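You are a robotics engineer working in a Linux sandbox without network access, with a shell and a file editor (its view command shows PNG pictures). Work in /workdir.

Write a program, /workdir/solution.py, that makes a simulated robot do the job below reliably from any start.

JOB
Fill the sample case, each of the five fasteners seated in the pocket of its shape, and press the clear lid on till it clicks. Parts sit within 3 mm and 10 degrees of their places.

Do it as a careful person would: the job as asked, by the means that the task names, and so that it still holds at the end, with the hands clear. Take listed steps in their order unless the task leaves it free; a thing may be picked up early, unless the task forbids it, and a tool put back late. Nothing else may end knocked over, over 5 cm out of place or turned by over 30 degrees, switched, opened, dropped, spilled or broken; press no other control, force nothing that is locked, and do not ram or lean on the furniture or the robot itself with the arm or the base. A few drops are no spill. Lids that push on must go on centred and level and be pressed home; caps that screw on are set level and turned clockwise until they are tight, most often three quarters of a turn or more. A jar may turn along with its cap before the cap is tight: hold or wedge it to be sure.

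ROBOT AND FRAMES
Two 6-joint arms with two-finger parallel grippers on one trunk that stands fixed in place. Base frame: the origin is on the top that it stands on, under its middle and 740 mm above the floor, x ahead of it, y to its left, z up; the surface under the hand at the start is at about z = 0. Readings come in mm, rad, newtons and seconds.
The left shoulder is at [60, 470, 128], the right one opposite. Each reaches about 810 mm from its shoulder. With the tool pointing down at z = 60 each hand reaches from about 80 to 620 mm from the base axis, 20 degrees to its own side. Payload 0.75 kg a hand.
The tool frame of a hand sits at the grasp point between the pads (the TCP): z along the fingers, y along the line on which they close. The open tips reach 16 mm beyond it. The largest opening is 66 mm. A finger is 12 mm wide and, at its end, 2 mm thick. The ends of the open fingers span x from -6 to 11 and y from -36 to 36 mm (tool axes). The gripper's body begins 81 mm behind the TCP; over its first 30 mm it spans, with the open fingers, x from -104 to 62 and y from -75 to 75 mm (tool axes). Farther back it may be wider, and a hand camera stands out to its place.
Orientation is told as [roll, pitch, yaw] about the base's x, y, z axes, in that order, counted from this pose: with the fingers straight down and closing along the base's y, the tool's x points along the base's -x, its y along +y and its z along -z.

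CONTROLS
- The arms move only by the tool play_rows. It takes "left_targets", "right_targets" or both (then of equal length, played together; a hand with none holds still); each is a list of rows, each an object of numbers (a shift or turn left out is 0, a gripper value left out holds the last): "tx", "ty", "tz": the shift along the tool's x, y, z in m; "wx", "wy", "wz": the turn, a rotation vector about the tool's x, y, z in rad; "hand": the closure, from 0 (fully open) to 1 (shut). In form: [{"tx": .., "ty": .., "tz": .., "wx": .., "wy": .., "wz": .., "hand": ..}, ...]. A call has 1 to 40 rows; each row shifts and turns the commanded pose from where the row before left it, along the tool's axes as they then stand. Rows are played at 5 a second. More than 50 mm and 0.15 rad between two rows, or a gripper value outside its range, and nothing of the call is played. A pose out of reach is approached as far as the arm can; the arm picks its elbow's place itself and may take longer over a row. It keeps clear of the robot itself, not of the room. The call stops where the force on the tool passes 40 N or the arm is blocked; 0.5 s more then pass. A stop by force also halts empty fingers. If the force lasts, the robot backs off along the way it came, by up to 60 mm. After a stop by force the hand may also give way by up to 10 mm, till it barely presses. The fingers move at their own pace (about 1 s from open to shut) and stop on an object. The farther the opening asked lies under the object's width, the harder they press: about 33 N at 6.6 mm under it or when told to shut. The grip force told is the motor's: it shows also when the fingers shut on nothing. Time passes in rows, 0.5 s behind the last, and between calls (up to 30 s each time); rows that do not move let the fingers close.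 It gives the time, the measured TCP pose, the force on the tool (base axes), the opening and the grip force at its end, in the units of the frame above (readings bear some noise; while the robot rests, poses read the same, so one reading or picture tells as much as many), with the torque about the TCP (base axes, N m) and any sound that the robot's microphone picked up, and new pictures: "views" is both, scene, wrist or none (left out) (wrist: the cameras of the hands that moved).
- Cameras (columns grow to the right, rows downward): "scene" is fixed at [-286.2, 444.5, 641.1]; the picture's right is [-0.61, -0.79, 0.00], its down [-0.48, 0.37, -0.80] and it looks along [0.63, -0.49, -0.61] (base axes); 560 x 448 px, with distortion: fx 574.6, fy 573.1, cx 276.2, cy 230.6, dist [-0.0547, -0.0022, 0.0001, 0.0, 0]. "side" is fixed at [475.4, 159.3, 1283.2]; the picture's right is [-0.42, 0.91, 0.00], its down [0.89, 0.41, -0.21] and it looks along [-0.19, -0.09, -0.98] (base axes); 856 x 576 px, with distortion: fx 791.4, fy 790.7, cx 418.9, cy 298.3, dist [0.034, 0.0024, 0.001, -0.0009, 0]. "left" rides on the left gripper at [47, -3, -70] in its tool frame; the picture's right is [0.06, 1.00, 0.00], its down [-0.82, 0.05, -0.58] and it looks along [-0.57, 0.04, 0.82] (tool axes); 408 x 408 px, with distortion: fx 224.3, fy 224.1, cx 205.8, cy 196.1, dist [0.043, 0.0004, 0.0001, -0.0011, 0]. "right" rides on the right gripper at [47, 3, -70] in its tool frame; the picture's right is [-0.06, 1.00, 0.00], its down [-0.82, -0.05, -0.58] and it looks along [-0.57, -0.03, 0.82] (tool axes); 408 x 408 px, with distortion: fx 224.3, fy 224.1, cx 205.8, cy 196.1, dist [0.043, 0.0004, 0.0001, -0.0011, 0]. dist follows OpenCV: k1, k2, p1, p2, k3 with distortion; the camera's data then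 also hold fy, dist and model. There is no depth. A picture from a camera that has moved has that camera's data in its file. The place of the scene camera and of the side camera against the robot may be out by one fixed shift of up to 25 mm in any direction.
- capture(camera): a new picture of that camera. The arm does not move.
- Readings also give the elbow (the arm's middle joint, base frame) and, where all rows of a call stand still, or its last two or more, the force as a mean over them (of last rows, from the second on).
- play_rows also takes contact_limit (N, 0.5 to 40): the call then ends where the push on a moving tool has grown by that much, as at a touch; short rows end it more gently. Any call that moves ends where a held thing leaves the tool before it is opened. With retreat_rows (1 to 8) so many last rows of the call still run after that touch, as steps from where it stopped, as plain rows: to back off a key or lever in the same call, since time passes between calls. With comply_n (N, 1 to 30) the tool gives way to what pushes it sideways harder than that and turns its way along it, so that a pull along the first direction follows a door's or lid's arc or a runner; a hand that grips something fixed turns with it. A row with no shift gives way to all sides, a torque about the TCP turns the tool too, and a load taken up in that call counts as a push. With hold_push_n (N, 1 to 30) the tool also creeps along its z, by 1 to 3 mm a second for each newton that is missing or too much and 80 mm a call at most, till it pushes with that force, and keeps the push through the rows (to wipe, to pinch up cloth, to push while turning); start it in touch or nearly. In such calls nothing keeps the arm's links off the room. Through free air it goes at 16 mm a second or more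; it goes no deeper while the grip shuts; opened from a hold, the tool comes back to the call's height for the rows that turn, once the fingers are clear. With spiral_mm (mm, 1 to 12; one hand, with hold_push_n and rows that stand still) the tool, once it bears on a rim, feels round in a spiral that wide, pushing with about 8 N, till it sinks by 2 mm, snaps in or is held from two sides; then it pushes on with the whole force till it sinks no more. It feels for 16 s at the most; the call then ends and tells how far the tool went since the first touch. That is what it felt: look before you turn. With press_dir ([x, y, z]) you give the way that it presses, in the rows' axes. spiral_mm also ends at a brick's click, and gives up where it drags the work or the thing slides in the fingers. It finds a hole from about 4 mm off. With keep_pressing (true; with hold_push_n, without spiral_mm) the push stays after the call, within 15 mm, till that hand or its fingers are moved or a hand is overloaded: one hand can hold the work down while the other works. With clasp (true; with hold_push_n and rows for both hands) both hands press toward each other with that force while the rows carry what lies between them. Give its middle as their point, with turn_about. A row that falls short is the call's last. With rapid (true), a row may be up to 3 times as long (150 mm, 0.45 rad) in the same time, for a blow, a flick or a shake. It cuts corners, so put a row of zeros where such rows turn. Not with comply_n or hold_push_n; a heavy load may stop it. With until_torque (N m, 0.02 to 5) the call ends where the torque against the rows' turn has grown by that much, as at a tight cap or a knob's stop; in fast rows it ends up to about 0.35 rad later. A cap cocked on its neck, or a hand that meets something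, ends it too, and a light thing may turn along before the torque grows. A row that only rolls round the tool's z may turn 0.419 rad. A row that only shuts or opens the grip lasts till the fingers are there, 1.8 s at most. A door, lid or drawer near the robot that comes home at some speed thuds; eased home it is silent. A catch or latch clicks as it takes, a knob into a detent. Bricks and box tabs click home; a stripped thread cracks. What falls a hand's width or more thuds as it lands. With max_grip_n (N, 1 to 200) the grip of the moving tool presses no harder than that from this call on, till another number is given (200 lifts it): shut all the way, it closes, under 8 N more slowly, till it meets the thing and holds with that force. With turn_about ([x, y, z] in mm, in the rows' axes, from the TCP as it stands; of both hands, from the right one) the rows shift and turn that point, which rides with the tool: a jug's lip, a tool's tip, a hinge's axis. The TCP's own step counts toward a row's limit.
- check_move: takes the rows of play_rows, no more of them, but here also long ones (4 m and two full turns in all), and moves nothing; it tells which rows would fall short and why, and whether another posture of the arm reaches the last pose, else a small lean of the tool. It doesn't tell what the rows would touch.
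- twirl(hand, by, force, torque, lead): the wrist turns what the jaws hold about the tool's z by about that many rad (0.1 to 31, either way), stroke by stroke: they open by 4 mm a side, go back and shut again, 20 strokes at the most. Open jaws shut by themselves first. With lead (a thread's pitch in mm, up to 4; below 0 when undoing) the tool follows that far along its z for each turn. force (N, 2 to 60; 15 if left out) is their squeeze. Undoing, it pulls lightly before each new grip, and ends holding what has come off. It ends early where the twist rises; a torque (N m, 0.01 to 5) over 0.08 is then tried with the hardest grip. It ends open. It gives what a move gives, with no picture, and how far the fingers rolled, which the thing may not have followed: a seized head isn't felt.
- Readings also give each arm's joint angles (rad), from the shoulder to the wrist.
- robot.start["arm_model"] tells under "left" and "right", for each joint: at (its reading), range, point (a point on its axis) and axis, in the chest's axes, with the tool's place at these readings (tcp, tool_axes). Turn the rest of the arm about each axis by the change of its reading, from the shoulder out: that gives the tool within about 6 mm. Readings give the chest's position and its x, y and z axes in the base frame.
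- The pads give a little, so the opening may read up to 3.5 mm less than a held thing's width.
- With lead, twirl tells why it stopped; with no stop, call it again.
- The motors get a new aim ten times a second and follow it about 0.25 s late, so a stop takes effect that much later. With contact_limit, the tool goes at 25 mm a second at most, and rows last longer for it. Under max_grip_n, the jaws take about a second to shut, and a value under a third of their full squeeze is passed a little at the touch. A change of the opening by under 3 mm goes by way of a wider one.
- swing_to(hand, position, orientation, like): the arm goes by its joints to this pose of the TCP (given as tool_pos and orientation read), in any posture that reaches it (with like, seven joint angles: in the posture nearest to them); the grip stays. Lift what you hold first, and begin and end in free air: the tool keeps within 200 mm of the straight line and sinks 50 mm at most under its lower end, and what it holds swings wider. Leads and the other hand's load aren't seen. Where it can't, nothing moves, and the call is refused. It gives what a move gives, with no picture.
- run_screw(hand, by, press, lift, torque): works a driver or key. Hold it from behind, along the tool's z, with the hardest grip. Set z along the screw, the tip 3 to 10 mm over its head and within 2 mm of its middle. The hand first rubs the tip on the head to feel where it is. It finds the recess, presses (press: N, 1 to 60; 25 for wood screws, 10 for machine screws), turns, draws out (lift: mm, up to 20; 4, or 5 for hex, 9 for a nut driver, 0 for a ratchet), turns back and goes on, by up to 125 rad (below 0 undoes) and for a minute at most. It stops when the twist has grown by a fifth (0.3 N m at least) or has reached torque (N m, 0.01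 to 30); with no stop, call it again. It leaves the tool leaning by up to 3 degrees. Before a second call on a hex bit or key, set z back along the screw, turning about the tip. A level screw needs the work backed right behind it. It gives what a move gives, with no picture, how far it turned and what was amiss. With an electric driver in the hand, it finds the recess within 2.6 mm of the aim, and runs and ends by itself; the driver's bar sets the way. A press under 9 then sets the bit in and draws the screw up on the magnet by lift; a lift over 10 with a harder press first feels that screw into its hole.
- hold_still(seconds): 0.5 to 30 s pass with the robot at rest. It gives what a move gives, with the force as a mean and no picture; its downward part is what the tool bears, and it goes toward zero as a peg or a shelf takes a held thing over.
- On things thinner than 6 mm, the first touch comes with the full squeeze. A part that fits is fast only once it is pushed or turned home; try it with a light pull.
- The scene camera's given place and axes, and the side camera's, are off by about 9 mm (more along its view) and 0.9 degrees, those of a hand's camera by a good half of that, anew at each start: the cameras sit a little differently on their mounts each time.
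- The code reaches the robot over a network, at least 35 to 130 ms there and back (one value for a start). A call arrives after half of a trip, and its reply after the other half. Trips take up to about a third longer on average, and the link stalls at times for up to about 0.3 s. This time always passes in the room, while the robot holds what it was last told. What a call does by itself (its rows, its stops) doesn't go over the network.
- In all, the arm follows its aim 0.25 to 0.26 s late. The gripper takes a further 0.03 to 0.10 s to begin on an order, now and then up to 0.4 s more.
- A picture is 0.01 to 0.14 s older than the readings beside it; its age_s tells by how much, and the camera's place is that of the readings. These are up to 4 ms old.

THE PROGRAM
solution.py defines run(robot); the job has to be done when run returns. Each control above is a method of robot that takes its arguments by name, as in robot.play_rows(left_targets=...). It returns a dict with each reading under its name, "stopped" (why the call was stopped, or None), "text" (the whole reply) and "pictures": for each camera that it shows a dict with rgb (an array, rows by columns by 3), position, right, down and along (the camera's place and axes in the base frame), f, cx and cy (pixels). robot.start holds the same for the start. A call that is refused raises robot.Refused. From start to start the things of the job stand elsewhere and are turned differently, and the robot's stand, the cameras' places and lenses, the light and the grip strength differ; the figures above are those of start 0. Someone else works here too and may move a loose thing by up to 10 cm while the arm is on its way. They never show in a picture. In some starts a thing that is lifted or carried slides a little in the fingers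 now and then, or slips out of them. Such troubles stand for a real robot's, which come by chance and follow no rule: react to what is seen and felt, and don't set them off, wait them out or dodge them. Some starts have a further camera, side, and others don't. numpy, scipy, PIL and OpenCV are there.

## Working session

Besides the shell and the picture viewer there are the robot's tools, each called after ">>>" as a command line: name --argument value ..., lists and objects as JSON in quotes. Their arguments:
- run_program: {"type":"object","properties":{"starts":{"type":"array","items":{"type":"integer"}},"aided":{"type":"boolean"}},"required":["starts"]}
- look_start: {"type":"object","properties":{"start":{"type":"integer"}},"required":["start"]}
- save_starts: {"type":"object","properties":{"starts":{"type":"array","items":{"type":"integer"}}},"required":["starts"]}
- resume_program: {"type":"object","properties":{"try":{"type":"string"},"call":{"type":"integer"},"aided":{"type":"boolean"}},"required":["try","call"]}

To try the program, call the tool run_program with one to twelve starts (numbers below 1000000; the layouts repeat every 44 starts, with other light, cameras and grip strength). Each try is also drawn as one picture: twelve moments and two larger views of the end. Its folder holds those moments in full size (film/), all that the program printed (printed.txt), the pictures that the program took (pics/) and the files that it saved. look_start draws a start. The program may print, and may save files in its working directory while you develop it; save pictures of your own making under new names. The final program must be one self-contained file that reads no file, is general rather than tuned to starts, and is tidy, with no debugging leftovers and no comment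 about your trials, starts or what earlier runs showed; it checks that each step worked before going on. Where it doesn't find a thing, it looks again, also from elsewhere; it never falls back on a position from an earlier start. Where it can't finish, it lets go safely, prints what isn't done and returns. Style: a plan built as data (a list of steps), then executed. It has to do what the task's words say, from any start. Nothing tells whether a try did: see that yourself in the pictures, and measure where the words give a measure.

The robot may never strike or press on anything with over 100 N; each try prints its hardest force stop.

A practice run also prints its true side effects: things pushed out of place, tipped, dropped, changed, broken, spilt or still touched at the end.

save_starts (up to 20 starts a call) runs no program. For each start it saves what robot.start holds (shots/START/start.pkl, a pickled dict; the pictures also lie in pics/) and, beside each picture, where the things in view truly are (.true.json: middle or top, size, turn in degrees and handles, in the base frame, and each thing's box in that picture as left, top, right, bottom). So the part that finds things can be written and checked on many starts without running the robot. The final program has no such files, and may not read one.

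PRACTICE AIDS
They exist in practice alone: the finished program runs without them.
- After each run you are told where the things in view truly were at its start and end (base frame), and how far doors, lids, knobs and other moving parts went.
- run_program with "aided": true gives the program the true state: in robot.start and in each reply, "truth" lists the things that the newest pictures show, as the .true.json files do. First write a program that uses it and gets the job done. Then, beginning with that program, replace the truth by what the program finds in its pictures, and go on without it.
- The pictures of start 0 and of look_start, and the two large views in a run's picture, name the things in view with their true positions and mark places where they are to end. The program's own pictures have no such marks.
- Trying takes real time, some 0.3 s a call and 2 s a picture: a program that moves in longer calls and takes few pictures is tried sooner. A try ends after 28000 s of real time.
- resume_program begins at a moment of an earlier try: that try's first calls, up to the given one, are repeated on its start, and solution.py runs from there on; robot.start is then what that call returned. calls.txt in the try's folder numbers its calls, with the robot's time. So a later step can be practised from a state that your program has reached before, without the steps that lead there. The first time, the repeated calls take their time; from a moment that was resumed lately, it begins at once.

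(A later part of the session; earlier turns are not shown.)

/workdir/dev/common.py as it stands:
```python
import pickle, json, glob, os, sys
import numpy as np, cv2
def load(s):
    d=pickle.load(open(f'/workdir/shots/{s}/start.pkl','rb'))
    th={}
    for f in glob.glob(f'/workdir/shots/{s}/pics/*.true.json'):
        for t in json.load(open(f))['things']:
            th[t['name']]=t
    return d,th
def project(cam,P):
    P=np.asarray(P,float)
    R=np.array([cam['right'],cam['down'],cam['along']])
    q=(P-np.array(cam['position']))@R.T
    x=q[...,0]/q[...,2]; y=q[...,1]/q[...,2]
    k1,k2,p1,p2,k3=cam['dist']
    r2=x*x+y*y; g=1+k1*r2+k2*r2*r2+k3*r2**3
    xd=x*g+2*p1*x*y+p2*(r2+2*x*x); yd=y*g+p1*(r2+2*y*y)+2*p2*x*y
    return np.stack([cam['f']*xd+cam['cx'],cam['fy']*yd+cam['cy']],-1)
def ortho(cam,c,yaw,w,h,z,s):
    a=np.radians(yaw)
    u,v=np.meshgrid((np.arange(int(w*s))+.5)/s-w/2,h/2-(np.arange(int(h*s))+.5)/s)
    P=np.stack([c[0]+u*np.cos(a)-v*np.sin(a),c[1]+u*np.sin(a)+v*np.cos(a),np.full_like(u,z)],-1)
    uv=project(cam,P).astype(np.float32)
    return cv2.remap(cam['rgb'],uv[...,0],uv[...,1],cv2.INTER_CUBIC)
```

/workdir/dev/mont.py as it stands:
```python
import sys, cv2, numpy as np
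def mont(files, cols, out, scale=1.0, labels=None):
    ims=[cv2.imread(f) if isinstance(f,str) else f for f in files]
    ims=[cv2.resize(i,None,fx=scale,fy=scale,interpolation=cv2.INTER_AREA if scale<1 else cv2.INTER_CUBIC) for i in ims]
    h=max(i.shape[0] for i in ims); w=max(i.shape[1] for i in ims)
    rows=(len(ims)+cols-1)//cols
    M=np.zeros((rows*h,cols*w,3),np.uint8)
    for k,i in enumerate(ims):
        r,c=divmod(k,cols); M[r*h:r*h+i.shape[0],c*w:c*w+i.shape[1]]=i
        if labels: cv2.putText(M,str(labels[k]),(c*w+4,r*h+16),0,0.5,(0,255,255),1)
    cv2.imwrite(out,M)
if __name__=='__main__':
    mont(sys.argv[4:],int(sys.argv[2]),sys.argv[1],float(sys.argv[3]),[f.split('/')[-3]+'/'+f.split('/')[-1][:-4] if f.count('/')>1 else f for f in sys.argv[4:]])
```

View /workdir/view/a.png

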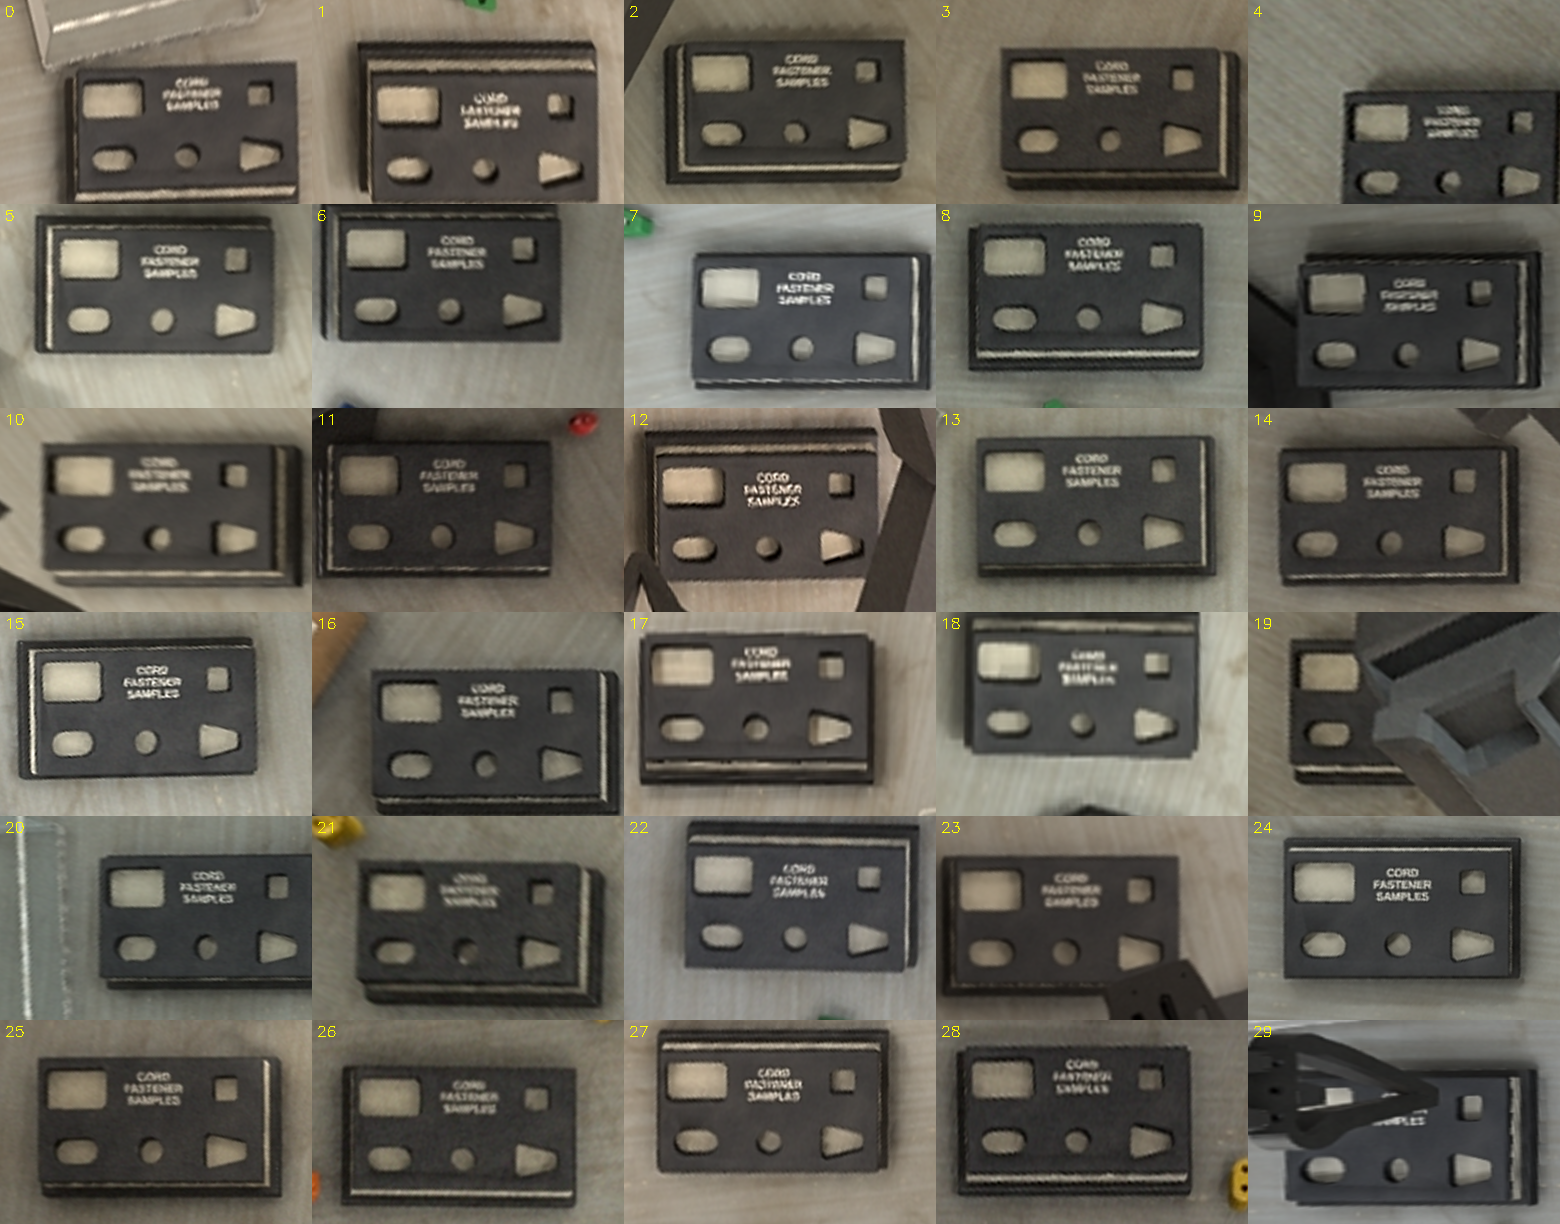

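```bash
cd /workdir; cat > dev/t2.py <<'E'
from common import *
names=['sample case','case lid','strap buckle','two-hole stopper','wheel stopper','ball stopper','cube stopper']
for s in range(44):
    d,th=load(s)
    o=f'{s:2d} '+('S' if 'side' in d['pictures'] else '-')+' '
    for n in names:
        if n in th:
            t=th[n]; c=t['centre']
            rl=np.hypot(c[0]-60,c[1]-470); rr=np.hypot(c[0]-60,c[1]+470)
            o+=f'{c[0]:4.0f},{c[1]:4.0f}'+(f',{t["yaw"]:4.0f}' if n in names[:2] else '')+f' L{rl:3.0f}'+(f' R{rr:3.0f}' if rl>560 else '     ')+'|'
            if t['tilt']: o+='TILT'
        else: o+=' ?? |'
    print(o, np.round(d['right_tool_pos'][:2]).astype(int))
sz=set()
for s in range(44):
    d,th=load(s)
    for n in th: sz.add((n,tuple(th[n]['size']),th[n]['centre'][2]))
print(sorted(sz))
E
python3 dev/t2.py
```

```text
 0 S  331,  87,-101 L469     | 481,  93, -89 L565 R703| 152, 162 L321     | 422, 258 L420     | 249, 350 L224     | 358,-152 L690 R436| 510, 232 L509     | [ 337 -102]
 1 S  227, 136, 171 L373     | 497,  90,  87 L579 R710| 260,-123 L626 R401| 435,-127 L705 R508| 206,  22 L471     | 300, 351 L268     | 106, 340 L138     | [289  -6]
 2 S  365, 426, -35 L308     | 195,  32,-107 L458     | 407, 172 L457     | 328, 185 L391     | 193, 257 L251     | 342,  68 L491     | 227, 196 L321     | [289   1]
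 3 S  190, 141,-157 L354     | 424, 315,  87 L396     | 391, -51 L617 R534| 196, -28 L516     | 258, 335 L240     | 249,  -8 L514     | 182, 334 L183     | [ 396 -471]
 4 S  199, 101, -52 L394     | 452, 234, -90 L458     | 396, -11 L587 R569| 470,  77 L568 R684| 282, 387 L237     | 495,  18 L627 R654| 297, 263 L315     | [ 377 -645]
 5 S  226,   7, -18 L492     | 501, 167,  89 L535     | 520,  16 L646 R669| 279, 237 L320     | 164, 344 L163     | 327, 188 L388     | 386, 237 L401     | [351 -39]
 6 S  229,  63,  14 L441     | 426, 334,   8 L390     | 200, -90 L577 R405| 527,  58 L623 R705| 308, 208 L361     | 540,  -1 L672 R671| 214, 204 L307     | [ 373 -653]
 7 S  275, 130,-102 L402     | 507, 177,  90 L534     |  99, -57 L528     | 433, -80 L665 R540| 390, 269 L386     | 265, -78 L585 R442| 147, 170 L312     | [349 -54]
 8 S  242, 169, -87 L352     | 398, 320, -77 L370     | 287,-114 L627 R422| 170, -97 L578 R389| 134, 188 L292     | 108,  52 L421     | 365, 131 L456     | [ 395 -469]
 9 S  108, 277, -97 L199     | 413,  40, 110 L556     | 335, 202 L384     | 102,  36 L436     | 315, 365 L276     | 240,  40 L466     | 248, 155 L367     | [ 395 -470]
10 S  241, 163, -39 L356     | 485,  51, -83 L597 R672| 242,  -9 L512     | 362, -18 L574 R544| 331, 351 L296     | 298, -64 L585 R471| 393, 229 L411     | [285 -41]
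11 S  117, 287, -32 L192     | 368, 127, -94 L461     | 372,-144 L689 R451| 250,  69 L444     | 439, 307 L413     | 263, 283 L276     | 242, 143 L374     | [288   4]
12 S  217,  92, 178 L409     | 496, 136, -94 L549     | 502, -31 L668 R623| 280, -87 L599 R442| 370, 337 L337     | 260, 249 L298     | 447, 362 L402     | [352 -32]
13 S  201, 193,-179 L311     | 443, 111, 148 L525     |  97,  52 L420     | 245,   7 L499     | 414, 263 L410     | 399, -46 L617 R543| 351, -32 L580 R526| [288 -16]
14 S  254, 177, -77 L351     | 436, 221, -97 L451     | 491, -79 L698 R582|  93,  11 L460     | 335, 437 L277     | 197, -21 L510     | 530, 314 L495     | [347 -61]
15 S  204,  94, -10 L403     | 435, 256, -72 L432     | 499,  59 L601 R687| 337,-125 L656 R442| 189, 384 L155     | 431,  32 L574 R624| 319, 417 L264     | [348 -57]
16 S  376, 332,-145 L345     | 371, 125, 178 L464     | 201,-115 L602 R382| 168, -12 L494     | 217,  41 L457     | 189, 139 L355     | 228, 223 L299     | [ 395 -470]
17 S  199, 199,  11 L305     | 440,  52, 112 L565 R646| 207,  37 L457     | 371,-131 L677 R460| 275, 351 L246     | 422, 191 L457     | 420, 328 L387     | [ 395 -469]
18 S  139, 262,-164 L222     | 481,  29,  51 L610 R653| 305,   4 L526     | 213,  52 L445     | 426, 257 L423     | 326, 142 L422     | 324, 233 L355     | [ 395 -471]
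19 S  218,  88, -62 L413     | 422, 165,-107 L473     | 323,-137 L662 R424| 394,  16 L564 R590| 398, 392 L347     | 531,  13 L656 R675| 292, 357 L258     | [344 -78]
20 S  164, 203,-176 L287     | 361, 228, -84 L386     | 468,  28 L602 R644| 336, -31 L572 R519| 194,  51 L440     |  41, 101 L369     | 244, 381 L204     | [ 396 -470]
21 S  362, 127,-151 L457     | 335, 363,  35 L295     | 183,  47 L441     | 521, 109 L586 R740| 154, 228 L260     | 283, -37 L554     | 473, 313 L442     | [ 395 -470]
22 S  202, 106,-179 L391     | 417, 256, -76 L416     | 243,-133 L630 R383| 364,-136 L678 R452| 173, 227 L268     | 345, -63 L604 R497| 399,  22 L562 R597| [340 -91]
23 S  194, 275, 165 L237     | 386,   6, -84 L567 R577| 243,  35 L472     | 528, 286 L503     | 177, 118 L371     | 172,  37 L447     | 494, 205 L509     | [ 395 -470]
24 S  193, 166,  96 L332     | 436,  99, -11 L528     | 298, -71 L591 R465| 422, -65 L646 R543| 350, 238 L371     | 218, -80 L572 R421| 431, 223 L446     | [279 -71]
25 S   57, 156,-174 L314     | 388, 176,  76 L440     | 327, -36 L572 R510| 113,  22 L451     | 197, 322 L202     | 265, 158 L373     | 262, 315 L255     | [ 396 -470]
26 S  264,  80, -97 L440     | 450, 172, -92 L491     |  87,  59 L412     | 364, -65 L615 R506| 306, 377 L263     | 145, 251 L235     | 235, 216 L308     | [ 396 -471]
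27 S  198, 147,  85 L351     | 435, 109,  37 L521     | 305, -75 L598 R465| 256, 316 L249     | 366, 256 L373     |  98, -34 L505     | 449, 325 L415     | [348 -59]
28 S  321, 113, -89 L442     | 496, 257, -90 L485     | 181, 146 L346     | 270, -30 L542     | 461, -19 L632 R603| 427,  96 L524     | 288, 425 L232     | [ 396 -470]
29 S  305, 130, -90 L419     | 459, 223,  95 L469     | 312, -71 L597 R472| 203,  55 L439     | 104, 213 L261     | 247, -34 L538     | 307, 372 L266     | [343 -81]
30 S  178, -50,  54 L533     | 353, 445, -18 L294     | 274, 179 L361     | 173, 115 L373     | 480, 228 L485     | 291, 311 L280     | 254, 270 L279     | [ 396 -470]
31 S  267, 379,  45 L226     | 394, 120,  92 L484     | 257, -63 L568 R452| 183,  -1 L487     | 179,  58 L429     | 107, 333 L145     | 484, 212 L496     | [ 396 -470]
32 S  257, 125, -35 L397     | 472, 177, -87 L506     | 489, -44 L670 R605| 263, -73 L580 R446| 317, 295 L311     | 379,-134 L683 R463| 189, 293 L219     | [345 -77]
33 S  293, 132, -87 L411     | 450, 364, 119 L404     | 477,  31 L605 R652| 126,  66 L409     | 206, 315 L213     | 148, 246 L241     | 398,  69 L524     | [ 395 -470]
34 S  260, 203,-150 L334     | 453,  62,  89 L566 R661| 344,  50 L507     | 244,-117 L615 R398| 453, 322 L420     | 435, 237 L441     | 247, 352 L221     | [289  -2]
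35 S  422, 159,   2 L477     | 219, 248, -89 L273     | 383,-124 L676 R473| 442, -12 L615 R596| 341, 291 L333     | 248,  39 L470     | 219, -16 L511     | [352 -31]
36 S  240,  78,-101 L431     | 451, 214, -86 L467     | 392,  60 L528     | 282, -73 L587 R455| 263, 270 L285     | 231,-138 L632 R373| 469,  51 L586 R662| [346 -65]
37 S  227, 196,   8 L321     | 461, 129,  92 L526     | 252,  43 L468     | 181,  55 L432     | 161, 375 L139     |  72,  14 L456     | 376, 284 L367     | [ 396 -470]
38 S  288, 153, -87 L390     | 460, 140,  93 L519     |  80, 128 L343     | 178, 236 L262     | 269, 353 L240     | 208, -30 L521     | 212, 331 L206     | [ 396 -470]
39 S  280, 261, -94 L303     | 450, 270,  74 L438     | 266,  56 L462     | 197,  31 L460     | 162, 285 L211     | 414, 125 L494     | 143, 172 L309     | [ 396 -470]
40 S  260, 267, -46 L285     | 468, 257, -77 L460     | 129,  37 L438     | 399,  50 L540     | 413, 489 L354     | 277,  22 L498     | 333,  68 L486     | [ 396 -471]
41 S  222,  85,  43 L418     | 417, 104,  88 L511     | 423, -52 L636 R554| 555,   9 L676 R689| 163, 245 L247     | 521,-142 L766 R566| 333, 314 L314     | [ 334 -114]
42 S  278, 120, -82 L412     | 467, 318,-100 L434     | 412, 128 L491     | 435,  24 L583 R620| 116, 361 L123     | 174,  70 L416     | 348, 434 L290     | [289  -7]
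43 S  131, -72,  88 L547     | 413,  34, -84 L561 R615| 353, 204 L396     | 275, 237 L317     | 423, 302 L400     | 289,  24 L501     | 375, 334 L343     | [ 334 -112]
[('ball stopper', (19.0, 19.0, 21.0), 11.0), ('case lid', (193.0, 111.0, 50.0), 25.0), ('cube stopper', (19.0, 19.0, 21.0), 11.0), ('dispenser foot', (130.0, 130.0, 98.0), 49.0), ('empty spool', (56.0, 53.0, 58.0), 29.0), ('leaflet', (420.0, 193.0, 265.0), 133.0), ('sample case', (200.0, 118.0, 21.0), 11.0), ('scrap tray', (140.0, 140.0, 25.0), 13.0), ('spool', (56.0, 53.0, 58.0), 29.0), ('stock carton', (180.0, 120.0, 100.0), 50.0), ('stock carton', (220.0, 140.0, 120.0), 60.0), ('strap buckle', (50.0, 32.0, 13.0), 7.0), ('two-hole stopper', (36.0, 20.0, 14.0), 7.0), ('wheel stopper', (34.0, 28.0, 14.0), 7.0)]
```

>>> look_start --start 24

```text
time: 0.0
left_tool_pos: [301.5, 184.6, 272.3]
left_orientation: [0.012, 0.009, -0.003]
left_ft_force: [0.2, -0.3, 0.7]
left_wrist_torque: [0.02, -0.02, 0.01]
left_opening: 66.1
left_finger_force: 0.1
left_joint angles: [0.869, 0.072, 0.0, 1.337, 0.0, 1.749, 0.866]
left_elbow: [111.9, 408.2, 423.1]
right_tool_pos: [279.2, -70.8, 257.5]
right_orientation: [-0.014, 0.007, 0.003]
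right_ft_force: [0.5, 0.2, 0.0]
right_wrist_torque: [0.02, 0.03, -0.01]
right_opening: 66.1
right_finger_force: 0.1
right_joint angles: [1.07, 0.386, 0.0, 0.937, 0.0, 1.834, 1.065]
right_elbow: [141.1, -322.9, 383.8]
chest position: [0.1, 0.0, 128.1]
chest axes: [[1.0, -0.0002, 0.0], [0.0002, 1.0, 0.0], [0.0, 0.0, 1.0]]
pictures: runs/004_start24/pics/000_scene.png, runs/004_start24/pics/000_right.png, runs/004_start24/pics/000_left.png, runs/004_start24/pics/000_side.png
```

View /workdir/runs/004_start24/pics/000_scene.png

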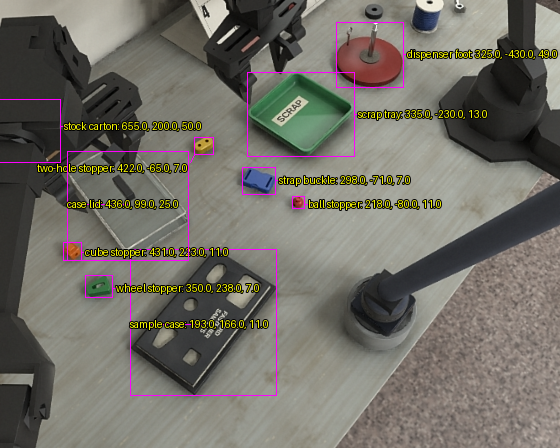

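```bash
cd /workdir; python3 dev/mont.py view/a.png 4 1 shots/{1,2,5,7,10,13,24,29}/pics/000_{left,right}.png; python3 - <<'E'
import sys; sys.path.insert(0,'dev')
from common import *
for s in range(0,44,3):
    d,th=load(s)
    for h in ('left','right'):
        p=d['pictures'][h]
        from scipy.spatial.transform import Rotation as Ro
        R=Ro.from_euler('xyz',d[h+'_orientation']).as_matrix()@np.diag([-1,1,-1])
        print(s,h,p['rgb'].shape,p['f'],p['fy'],p['cx'],p['cy'],p['dist'],(R.T@(p['position']-d[h+'_tool_pos'])).round(1),(R.T@p['along']).round(3),(R.T@p['right']).round(3))
E
```

```text
0 left (408, 408, 3) 224.3 224.1 205.8 196.1 [ 0.043   0.0004  0.0001 -0.0011  0.    ] [ 46.1  -2.9 -69.1] [-0.574  0.034  0.818] [0.059 0.998 0.   ]
0 right (408, 408, 3) 224.3 224.1 205.8 196.1 [ 0.043   0.0004  0.0001 -0.0011  0.    ] [ 47.1   3.1 -70.6] [-0.574 -0.036  0.818] [-0.06   0.998  0.002]
3 left (408, 408, 3) 224.3 224.1 205.8 196.1 [ 0.043   0.0004  0.0001 -0.0011  0.    ] [ 45.7  -3.  -69.3] [-0.574  0.036  0.818] [ 0.061  0.998 -0.001]
3 right (408, 408, 3) 224.3 224.1 205.8 196.1 [ 0.043   0.0004  0.0001 -0.0011  0.    ] [ 47.3   3.2 -70.6] [-0.574 -0.033  0.818] [-0.059  0.998 -0.001]
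6 left (408, 408, 3) 224.3 224.1 205.8 196.1 [ 0.043   0.0004  0.0001 -0.0011  0.    ] [ 48.1  -3.3 -69.4] [-0.574  0.035  0.818] [ 0.059  0.998 -0.001]
6 right (408, 408, 3) 224.3 224.1 205.8 196.1 [ 0.043   0.0004  0.0001 -0.0011  0.    ] [ 47.    2.3 -70.6] [-0.572 -0.033  0.82 ] [-0.06   0.998 -0.002]
9 left (408, 408, 3) 224.3 224.1 205.8 196.1 [ 0.043   0.0004  0.0001 -0.0011  0.    ] [ 47.9  -1.7 -68.8] [-0.575  0.034  0.818] [ 0.059  0.998 -0.   ]
9 right (408, 408, 3) 224.3 224.1 205.8 196.1 [ 0.043   0.0004  0.0001 -0.0011  0.    ] [ 47.5   2.7 -70.6] [-0.574 -0.034  0.818] [-0.061  0.998 -0.001]
12 left (408, 408, 3) 224.3 224.1 205.8 196.1 [ 0.043   0.0004  0.0001 -0.0011  0.    ] [ 46.4  -2.1 -69.3] [-0.574  0.036  0.818] [ 0.06   0.998 -0.002]
12 right (408, 408, 3) 224.3 224.1 205.8 196.1 [ 0.043   0.0004  0.0001 -0.0011  0.    ] [ 47.7   3.  -70.3] [-0.574 -0.033  0.818] [-0.061  0.998 -0.003]
15 left (408, 408, 3) 224.3 224.1 205.8 196.1 [ 0.043   0.0004  0.0001 -0.0011  0.    ] [ 46.9  -4.  -69.3] [-0.574  0.035  0.818] [ 0.06   0.998 -0.001]
15 right (408, 408, 3) 224.3 224.1 205.8 196.1 [ 0.043   0.0004  0.0001 -0.0011  0.    ] [ 47.1   2.8 -70.3] [-0.575 -0.034  0.818] [-0.059  0.998 -0.   ]
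18 left (408, 408, 3) 224.3 224.1 205.8 196.1 [ 0.043   0.0004  0.0001 -0.0011  0.    ] [ 46.3  -1.9 -69. ] [-0.573  0.032  0.819] [0.059 0.998 0.002]
18 right (408, 408, 3) 224.3 224.1 205.8 196.1 [ 0.043   0.0004  0.0001 -0.0011  0.    ] [ 47.5   3.1 -70.5] [-0.573 -0.035  0.818] [-0.06   0.998  0.   ]
21 left (408, 408, 3) 224.3 224.1 205.8 196.1 [ 0.043   0.0004  0.0001 -0.0011  0.    ] [ 47.1  -1.4 -68.9] [-0.576  0.035  0.817] [ 0.059  0.998 -0.   ]
21 right (408, 408, 3) 224.3 224.1 205.8 196.1 [ 0.043   0.0004  0.0001 -0.0011  0.    ] [ 47.8   3.  -70.6] [-0.575 -0.035  0.818] [-0.06   0.998  0.   ]
24 left (408, 408, 3) 224.3 224.1 205.8 196.1 [ 0.043   0.0004  0.0001 -0.0011  0.    ] [ 48.3  -3.5 -69. ] [-0.574  0.033  0.818] [0.059 0.998 0.001]
24 right (408, 408, 3) 224.3 224.1 205.8 196.1 [ 0.043   0.0004  0.0001 -0.0011  0.    ] [ 46.9   2.5 -70.6] [-0.574 -0.035  0.818] [-0.06   0.998  0.001]
27 left (408, 408, 3) 224.3 224.1 205.8 196.1 [ 0.043   0.0004  0.0001 -0.0011  0.    ] [ 46.2  -2.4 -69.6] [-0.574  0.034  0.818] [0.06  0.998 0.   ]
27 right (408, 408, 3) 224.3 224.1 205.8 196.1 [ 0.043   0.0004  0.0001 -0.0011  0.    ] [ 47.3   3.1 -70.5] [-0.573 -0.034  0.819] [-0.059  0.998  0.   ]
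30 left (408, 408, 3) 224.3 224.1 205.8 196.1 [ 0.043   0.0004  0.0001 -0.0011  0.    ] [ 46.6  -1.3 -69.1] [-0.575  0.035  0.818] [0.062 0.998 0.001]
30 right (408, 408, 3) 224.3 224.1 205.8 196.1 [ 0.043   0.0004  0.0001 -0.0011  0.    ] [ 47.6   3.3 -70.9] [-0.575 -0.034  0.818] [-0.059  0.998 -0.   ]
33 left (408, 408, 3) 224.3 224.1 205.8 196.1 [ 0.043   0.0004  0.0001 -0.0011  0.    ] [ 46.4  -2.7 -69.6] [-0.574  0.034  0.818] [0.06  0.998 0.   ]
33 right (408, 408, 3) 224.3 224.1 205.8 196.1 [ 0.043   0.0004  0.0001 -0.0011  0.    ] [ 47.4   3.  -70.3] [-0.575 -0.034  0.818] [-0.058  0.998  0.   ]
36 left (408, 408, 3) 224.3 224.1 205.8 196.1 [ 0.043   0.0004  0.0001 -0.0011  0.    ] [ 48.2  -3.  -69.5] [-0.573  0.034  0.819] [0.06  0.998 0.001]
36 right (408, 408, 3) 224.3 224.1 205.8 196.1 [ 0.043   0.0004  0.0001 -0.0011  0.    ] [ 47.3   2.5 -70.2] [-0.573 -0.035  0.819] [-0.06   0.998  0.001]
39 left (408, 408, 3) 224.3 224.1 205.8 196.1 [ 0.043   0.0004  0.0001 -0.0011  0.    ] [ 48.5  -3.9 -69. ] [-0.573  0.034  0.819] [0.061 0.998 0.001]
39 right (408, 408, 3) 224.3 224.1 205.8 196.1 [ 0.043   0.0004  0.0001 -0.0011  0.    ] [ 47.3   2.6 -70.5] [-0.573 -0.034  0.819] [-0.059  0.998  0.   ]
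42 left (408, 408, 3) 224.3 224.1 205.8 196.1 [ 0.043   0.0004  0.0001 -0.0011  0.    ] [ 48.3  -3.8 -69.1] [-0.574  0.035  0.818] [ 0.061  0.998 -0.   ]
42 right (408, 408, 3) 224.3 224.1 205.8 196.1 [ 0.043   0.0004  0.0001 -0.0011  0.    ] [ 46.9   2.6 -70.4] [-0.574 -0.034  0.818] [-0.059  0.998 -0.   ]
```

View /workdir/view/a.png

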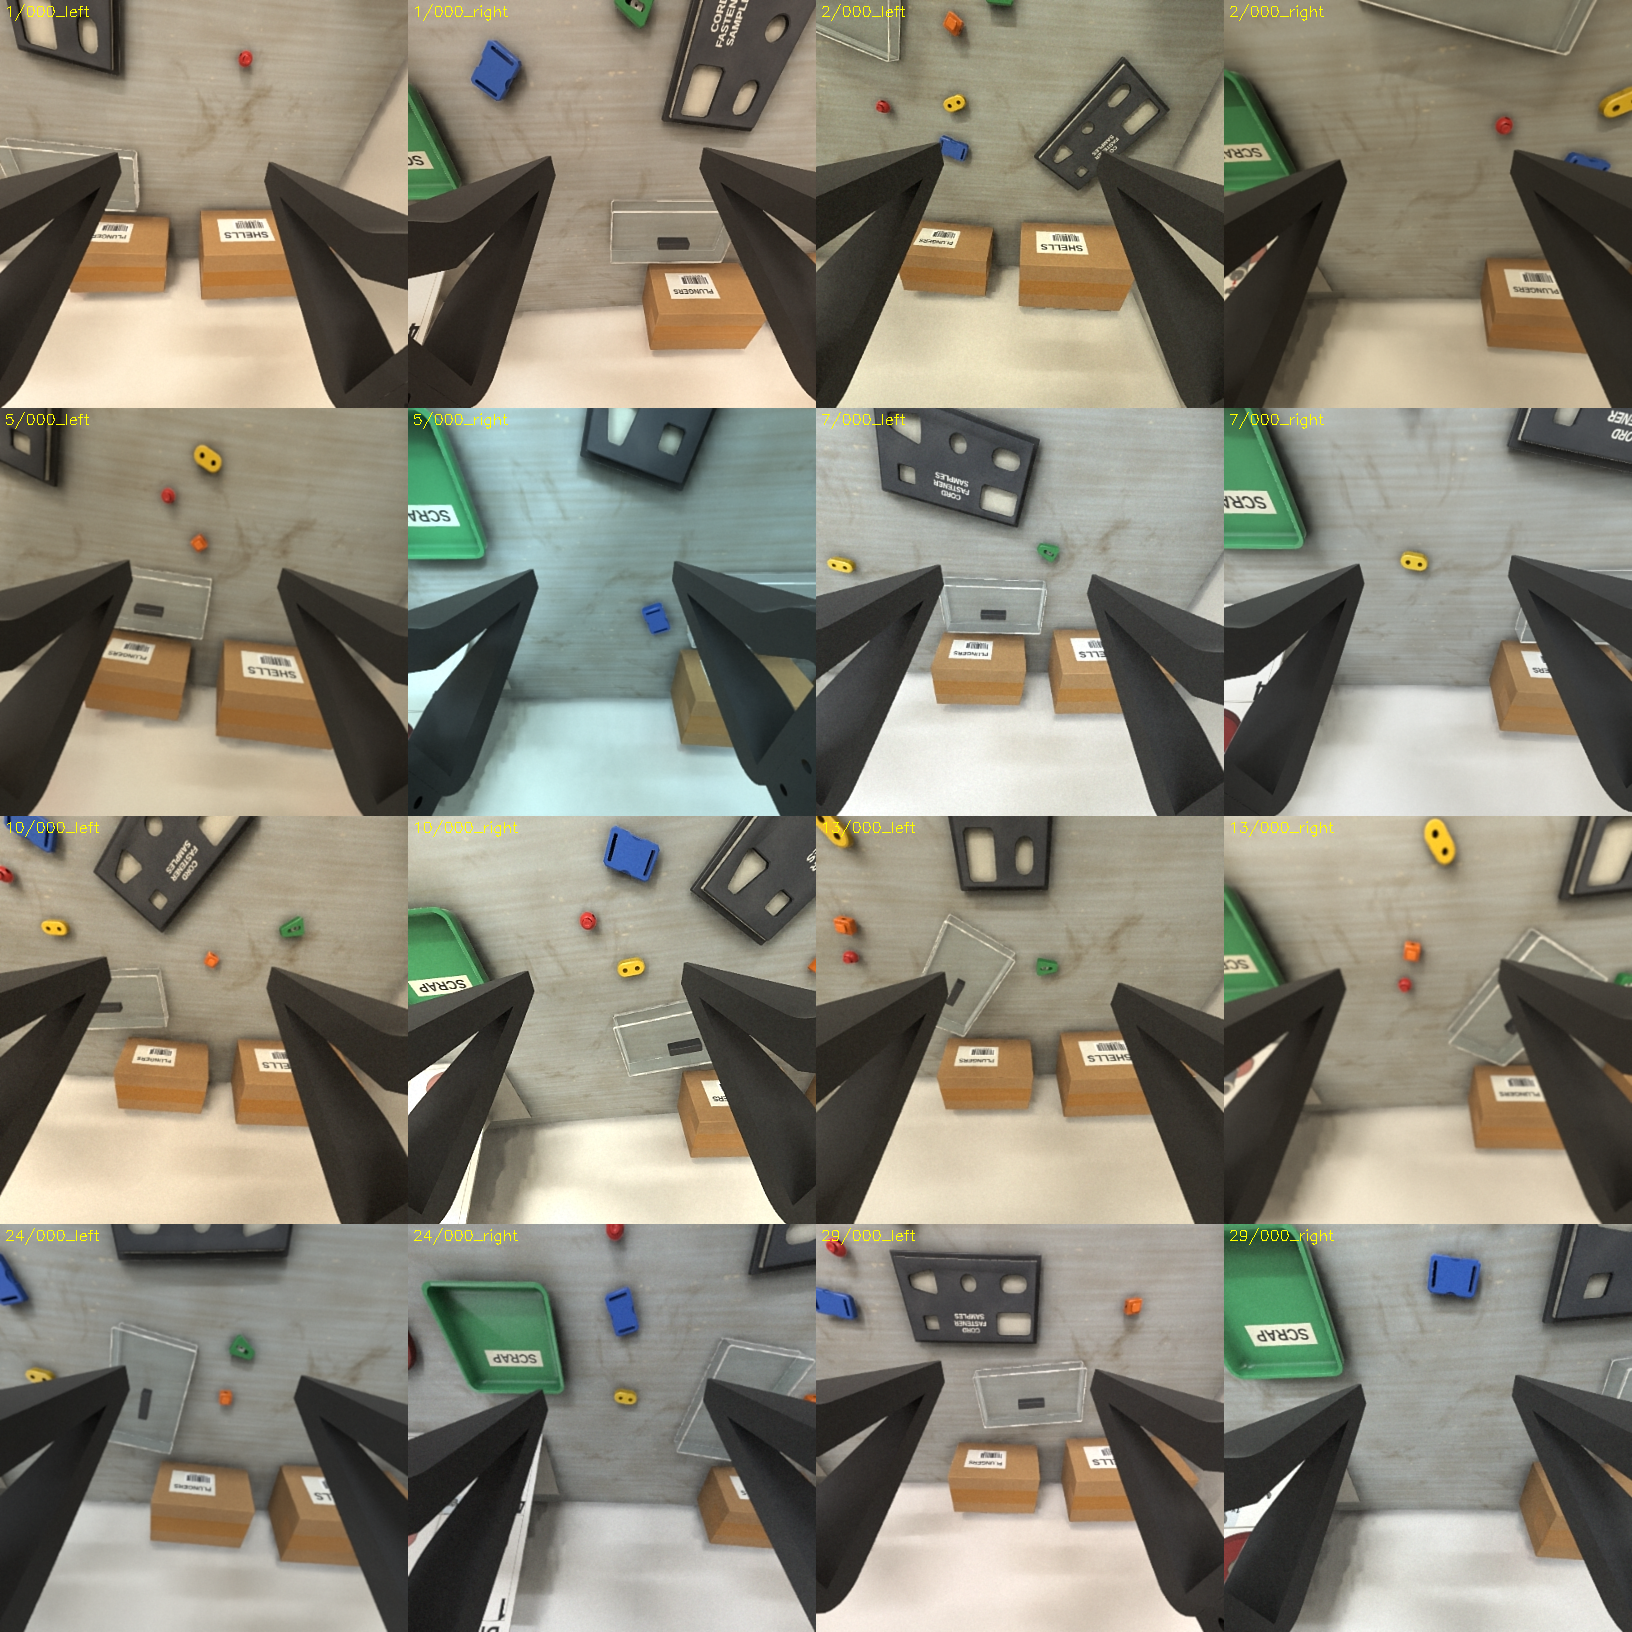

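```bash
cd /workdir; cat > dev/explib.py <<'E'
import numpy as np, pickle, time
from scipy.spatial.transform import Rotation as Ro
FLIP=np.diag([-1.,1,-1])
def Rof(o): return Ro.from_euler('xyz',o).as_matrix()@FLIP
def eul(R): return Ro.from_matrix(R@FLIP).as_euler('xyz')
def Rdown(yaw,pitch=0,roll=0): return Rof([np.radians(roll),np.radians(pitch),np.radians(yaw)])
class X:
    def __init__(s,robot):
        s.r=robot; s.last=robot.start; s.log=[('start',robot.start,None)]
        s.cmd={h:(np.array(robot.start[h+'_tool_pos']),Rof(robot.start[h+'_orientation'])) for h in('left','right')}
    def meas(s,h): return np.array(s.last[h+'_tool_pos']),Rof(s.last[h+'_orientation'])
    def rows(s,h,p,R,step=30,rot=0.14,hand=None,frm=None):
        p0,R0=frm or s.cmd[h]
        rv=Ro.from_matrix(R0.T@R).as_rotvec()
        n=int(max(1,np.ceil(np.linalg.norm(p-p0)/step),np.ceil(np.linalg.norm(rv)/rot)))
        out=[];Rk=R0
        for k in range(n):
            t=Rk.T@(p-p0)/n/1000; w=rv/n
            r=dict(tx=t[0],ty=t[1],tz=t[2],wx=w[0],wy=w[1],wz=w[2]); r={a:float(b) for a,b in r.items()}
            if hand is not None: r['hand']=hand
            out.append(r); Rk=Rk@Ro.from_rotvec(w).as_matrix()
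        return out
    def play(s,h,rows,tag='',**kw):
        r=s.r.play_rows(**{h+'_targets':rows},**kw); s.last=r; s.log.append((tag,r,s.cmd[h]))
        p,R=s.meas(h); c=s.cmd[h]
        print(f"{tag:14s} t={r['time']:.1f} p={p} e={(p-c[0]).round(1)} er={np.degrees(Ro.from_matrix(R@c[1].T).as_rotvec()).round(2)} F={r[h+'_ft_force']} op={r[h+'_opening']} ff={r[h+'_finger_force']} stop={r['stopped']}")
        return r
    def go(s,h,p,R=None,tag='',step=30,hand=None,rest=0,**kw):
        p=np.array(p,float); R=s.cmd[h][1] if R is None else R
        rows=s.rows(h,p,R,step=step,hand=hand)+[{}]*rest; s.cmd[h]=(p,R)
        while len(rows)>40:
            s.r.play_rows(**{h+'_targets':rows[:40]}); rows=rows[40:]
        return s.play(h,rows,tag,**kw)
    def save(s,name='log.pkl'):
        pickle.dump([(t,dict(r),c) for t,r,c in s.log],open(name,'wb'))
E
cat > dev/e1.py <<'E'
def run(robot):
    x=X(robot); h='left'
    T={t['name']:t for t in robot.start['truth']}
    print(robot.start.keys())
    for i in range(3): r=x.play(h,[{'tx':0}],'zero')
    print(r['text']); print(r.keys())
    x.go('right',[250,-330,230],Rdown(0),'park')
    c=np.array(T['sample case']['centre'])
    yaw=T['sample case']['yaw']+90
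    def look(t,yaw,dist,tag,pitch=0):
        R=Rdown(yaw,pitch)
        cam=np.array([47,-3,-70.]); al=np.array([-0.45,0.04,0.89])
        p=np.array(t)-R@(cam+al*dist)
        return x.go(h,p,R,tag,views='wrist',rest=2)
    c[2]=21
    look(c,yaw,230,'case_a')
    look(c,yaw,160,'case_b')
    look(c,yaw,160,'case_c',20)
    look(c,yaw-45,160,'case_d')
    look(c,yaw-90,170,'case_e')
    look(c,yaw-90,170,'case_f',-25)
    # small steps
    p,R=x.cmd[h]
    look(c,yaw-45,150,'case_g')
    p,R=x.cmd[h]
    for ax in range(3):
        d=np.eye(3)[ax]
        for k in [1,2,3,4,5,6,7,8,7,6,5,4,3,2,1,0,-1,-2,-3,0]:
            x.go(h,p+d*k,R,f'ax{ax} {k}')
    x.go(h,[260,250,150],Rdown(-40),'free',views='wrist')
    for hd in (0.25,0.5,0.7,0.85,1.0,0):
        x.play(h,[{'hand':hd}]*3,f'hand{hd}',views='wrist')
    x.save()
E
cat dev/explib.py dev/e1.py > solution.py
```

```text
(no output)
```

>>> run_program --starts '[0]' --aided true

```text
start 0: the program ran to its end; ended at 80 s after 78 calls; force stops 0; side effects: none; picture: runs/005_start0/film.png
truly, at the start (base frame, mm): sample case middle [331.0, 87.0, 11.0], turned -101.0 degrees; two-hole stopper middle [422.0, 258.0, 7.0], turned 169.0 degrees; ball stopper middle [358.0, -152.0, 11.0], turned 45.0 degrees; wheel stopper middle [249.0, 350.0, 7.0], turned -31.0 degrees; strap buckle middle [152.0, 162.0, 7.0], turned -61.0 degrees; cube stopper middle [510.0, 232.0, 11.0], turned 61.0 degrees; case lid middle [481.0, 93.0, 25.0], turned -89.0 degrees; scrap tray middle [335.0, -280.0, 13.0], turned -90.0 degrees; stock carton middle [655.0, 150.0, 50.0], turned -93.0 degrees; stock carton middle [645.0, 420.0, 60.0], turned -88.0 degrees; dispenser foot middle [325.0, -480.0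, 49.0], turned -90.0 degrees
truly, at the end (base frame, mm): sample case middle [331.0, 87.0, 11.0], turned -101.0 degrees; two-hole stopper middle [422.0, 258.0, 7.0], turned 169.0 degrees; ball stopper middle [358.0, -152.0, 11.0], turned 45.0 degrees; wheel stopper middle [249.0, 350.0, 7.0], turned -31.0 degrees; strap buckle middle [152.0, 162.0, 7.0], turned -61.0 degrees; cube stopper middle [510.0, 232.0, 11.0], turned 61.0 degrees; case lid middle [481.0, 93.0, 25.0], turned -89.0 degrees; scrap tray middle [335.0, -280.0, 13.0], turned -90.0 degrees; dispenser foot middle [325.0, -480.0, 49.0], turned -90.0 degrees; spool middle [305.0, -650.0, 29.0], turned -90.0 degrees; leaflet middle [604.0, -480.0, 133.0], turned -90.0 degrees; stock carton middle [655.0, 150.0, 50.0], turned -93.0 degrees; stock carton middle [645.0, 420.0, 60.0], turned -88.0 degrees
2.3, 2.6, -3.1] op=66.0 ff=0.0 stop=None
ax2 7          t=59.6 p=[315.6 104.2  86.5] e=[-1.4  1.9 -5. ] er=[0.79 0.26 0.02] F=[-1.2, 2.7, -2.7] op=66.0 ff=0.1 stop=None
ax2 6          t=60.4 p=[315.7 104.1  86.7] e=[-1.3  1.8 -3.8] er=[0.79 0.26 0.02] F=[-0.1, -0.3, -0.4] op=66.0 ff=0.0 stop=None
ax2 5          t=61.2 p=[316.1 103.6  86.8] e=[-0.9  1.3 -2.7] er=[0.65 0.16 0.02] F=[1.6, -3.1, 0.2] op=66.0 ff=0.1 stop=None
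ax2 4          t=62.0 p=[316.2 103.4  86.7] e=[-0.8  1.1 -1.8] er=[0.43 0.08 0.02] F=[0.9, -2.3, 0.4] op=66.0 ff=0.0 stop=None
ax2 3          t=62.8 p=[316.3 103.4  86.7] e=[-0.7  1.1 -0.8] er=[0.43 0.08 0.02] F=[1.8, -1.3, 0.4] op=66.0 ff=0.1 stop=None
ax2 2          t=63.7 p=[316.6 102.9  86.7] e=[-0.4  0.6  0.2] er=[0.33 0.02 0.02] F=[3.0, -4.1, 1.2] op=66.0 ff=0.0 stop=None
ax2 1          t=64.5 p=[316.9 102.4  86.7] e=[-0.1  0.1  1.2] er=[ 0.29 -0.01  0.02] F=[0.9, -2.7, 0.6] op=66.0 ff=0.0 stop=None
ax2 0          t=65.3 p=[317.2 102.1  86.6] e=[ 0.2 -0.2  2.1] er=[ 0.1  -0.14  0.02] F=[2.2, -1.7, 1.5] op=66.0 ff=0.1 stop=None
ax2 -1         t=66.1 p=[317.4 102.   86.5] e=[ 0.4 -0.3  3. ] er=[ 0.   -0.21  0.02] F=[1.8, -0.6, 2.1] op=66.0 ff=0.0 stop=None
ax2 -2         t=66.9 p=[317.7 101.7  86. ] e=[ 0.7 -0.6  3.5] er=[-0.01 -0.29 -0.03] F=[2.2, -3.4, 3.9] op=66.0 ff=0.1 stop=None
ax2 -3         t=67.8 p=[317.7 101.6  85.8] e=[ 0.7 -0.7  4.3] er=[-0.01 -0.29 -0.03] F=[0.6, -1.6, 2.8] op=66.0 ff=0.1 stop=None
ax2 0          t=68.6 p=[317.7 101.7  85.7] e=[ 0.7 -0.6  1.2] er=[-0.01 -0.29 -0.03] F=[-0.7, 0.9, 1.6] op=66.0 ff=0.0 stop=None
free           t=70.6 p=[260.3 248.8 149.8] e=[ 0.3 -1.2 -0.2] er=[-0.26 -0.31 -0.28] F=[3.8, -4.7, -0.4] op=66.0 ff=0.1 stop=None
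hand0.25       t=72.2 p=[259.6 249.8 149.6] e=[-0.4 -0.2 -0.4] er=[-0.18 -0.22  0.01] F=[4.7, -4.2, 1.3] op=50.0 ff=0.0 stop=None
hand0.5        t=73.6 p=[259.5 250.  149.5] e=[-0.5  0.  -0.5] er=[-0.18 -0.22  0.12] F=[3.8, -3.8, 0.6] op=33.0 ff=0.0 stop=None
hand0.7        t=75.0 p=[259.4 250.3 149.4] e=[-0.6  0.3 -0.6] er=[-0.06 -0.25  0.12] F=[4.5, -4.7, 1.1] op=20.0 ff=0.0 stop=None
hand0.85       t=76.4 p=[259.2 250.5 149.3] e=[-0.8  0.5 -0.7] er=[-0.06 -0.25  0.12] F=[4.4, -3.5, -0.5] op=10.0 ff=0.1 stop=None
hand1.0        t=77.9 p=[259.2 250.6 149.3] e=[-0.8  0.6 -0.7] er=[-0.06 -0.25  0.12] F=[1.8, -2.3, -0.9] op=0.0 ff=25.7 stop=None
hand0          t=79.9 p=[259.3 250.9 149.4] e=[-0.7  0.9 -0.6] er=[ 0.07 -0.28  0.12] F=[2.5, -2.1, -0.2] op=66.0 ff=0.1 stop=None
```

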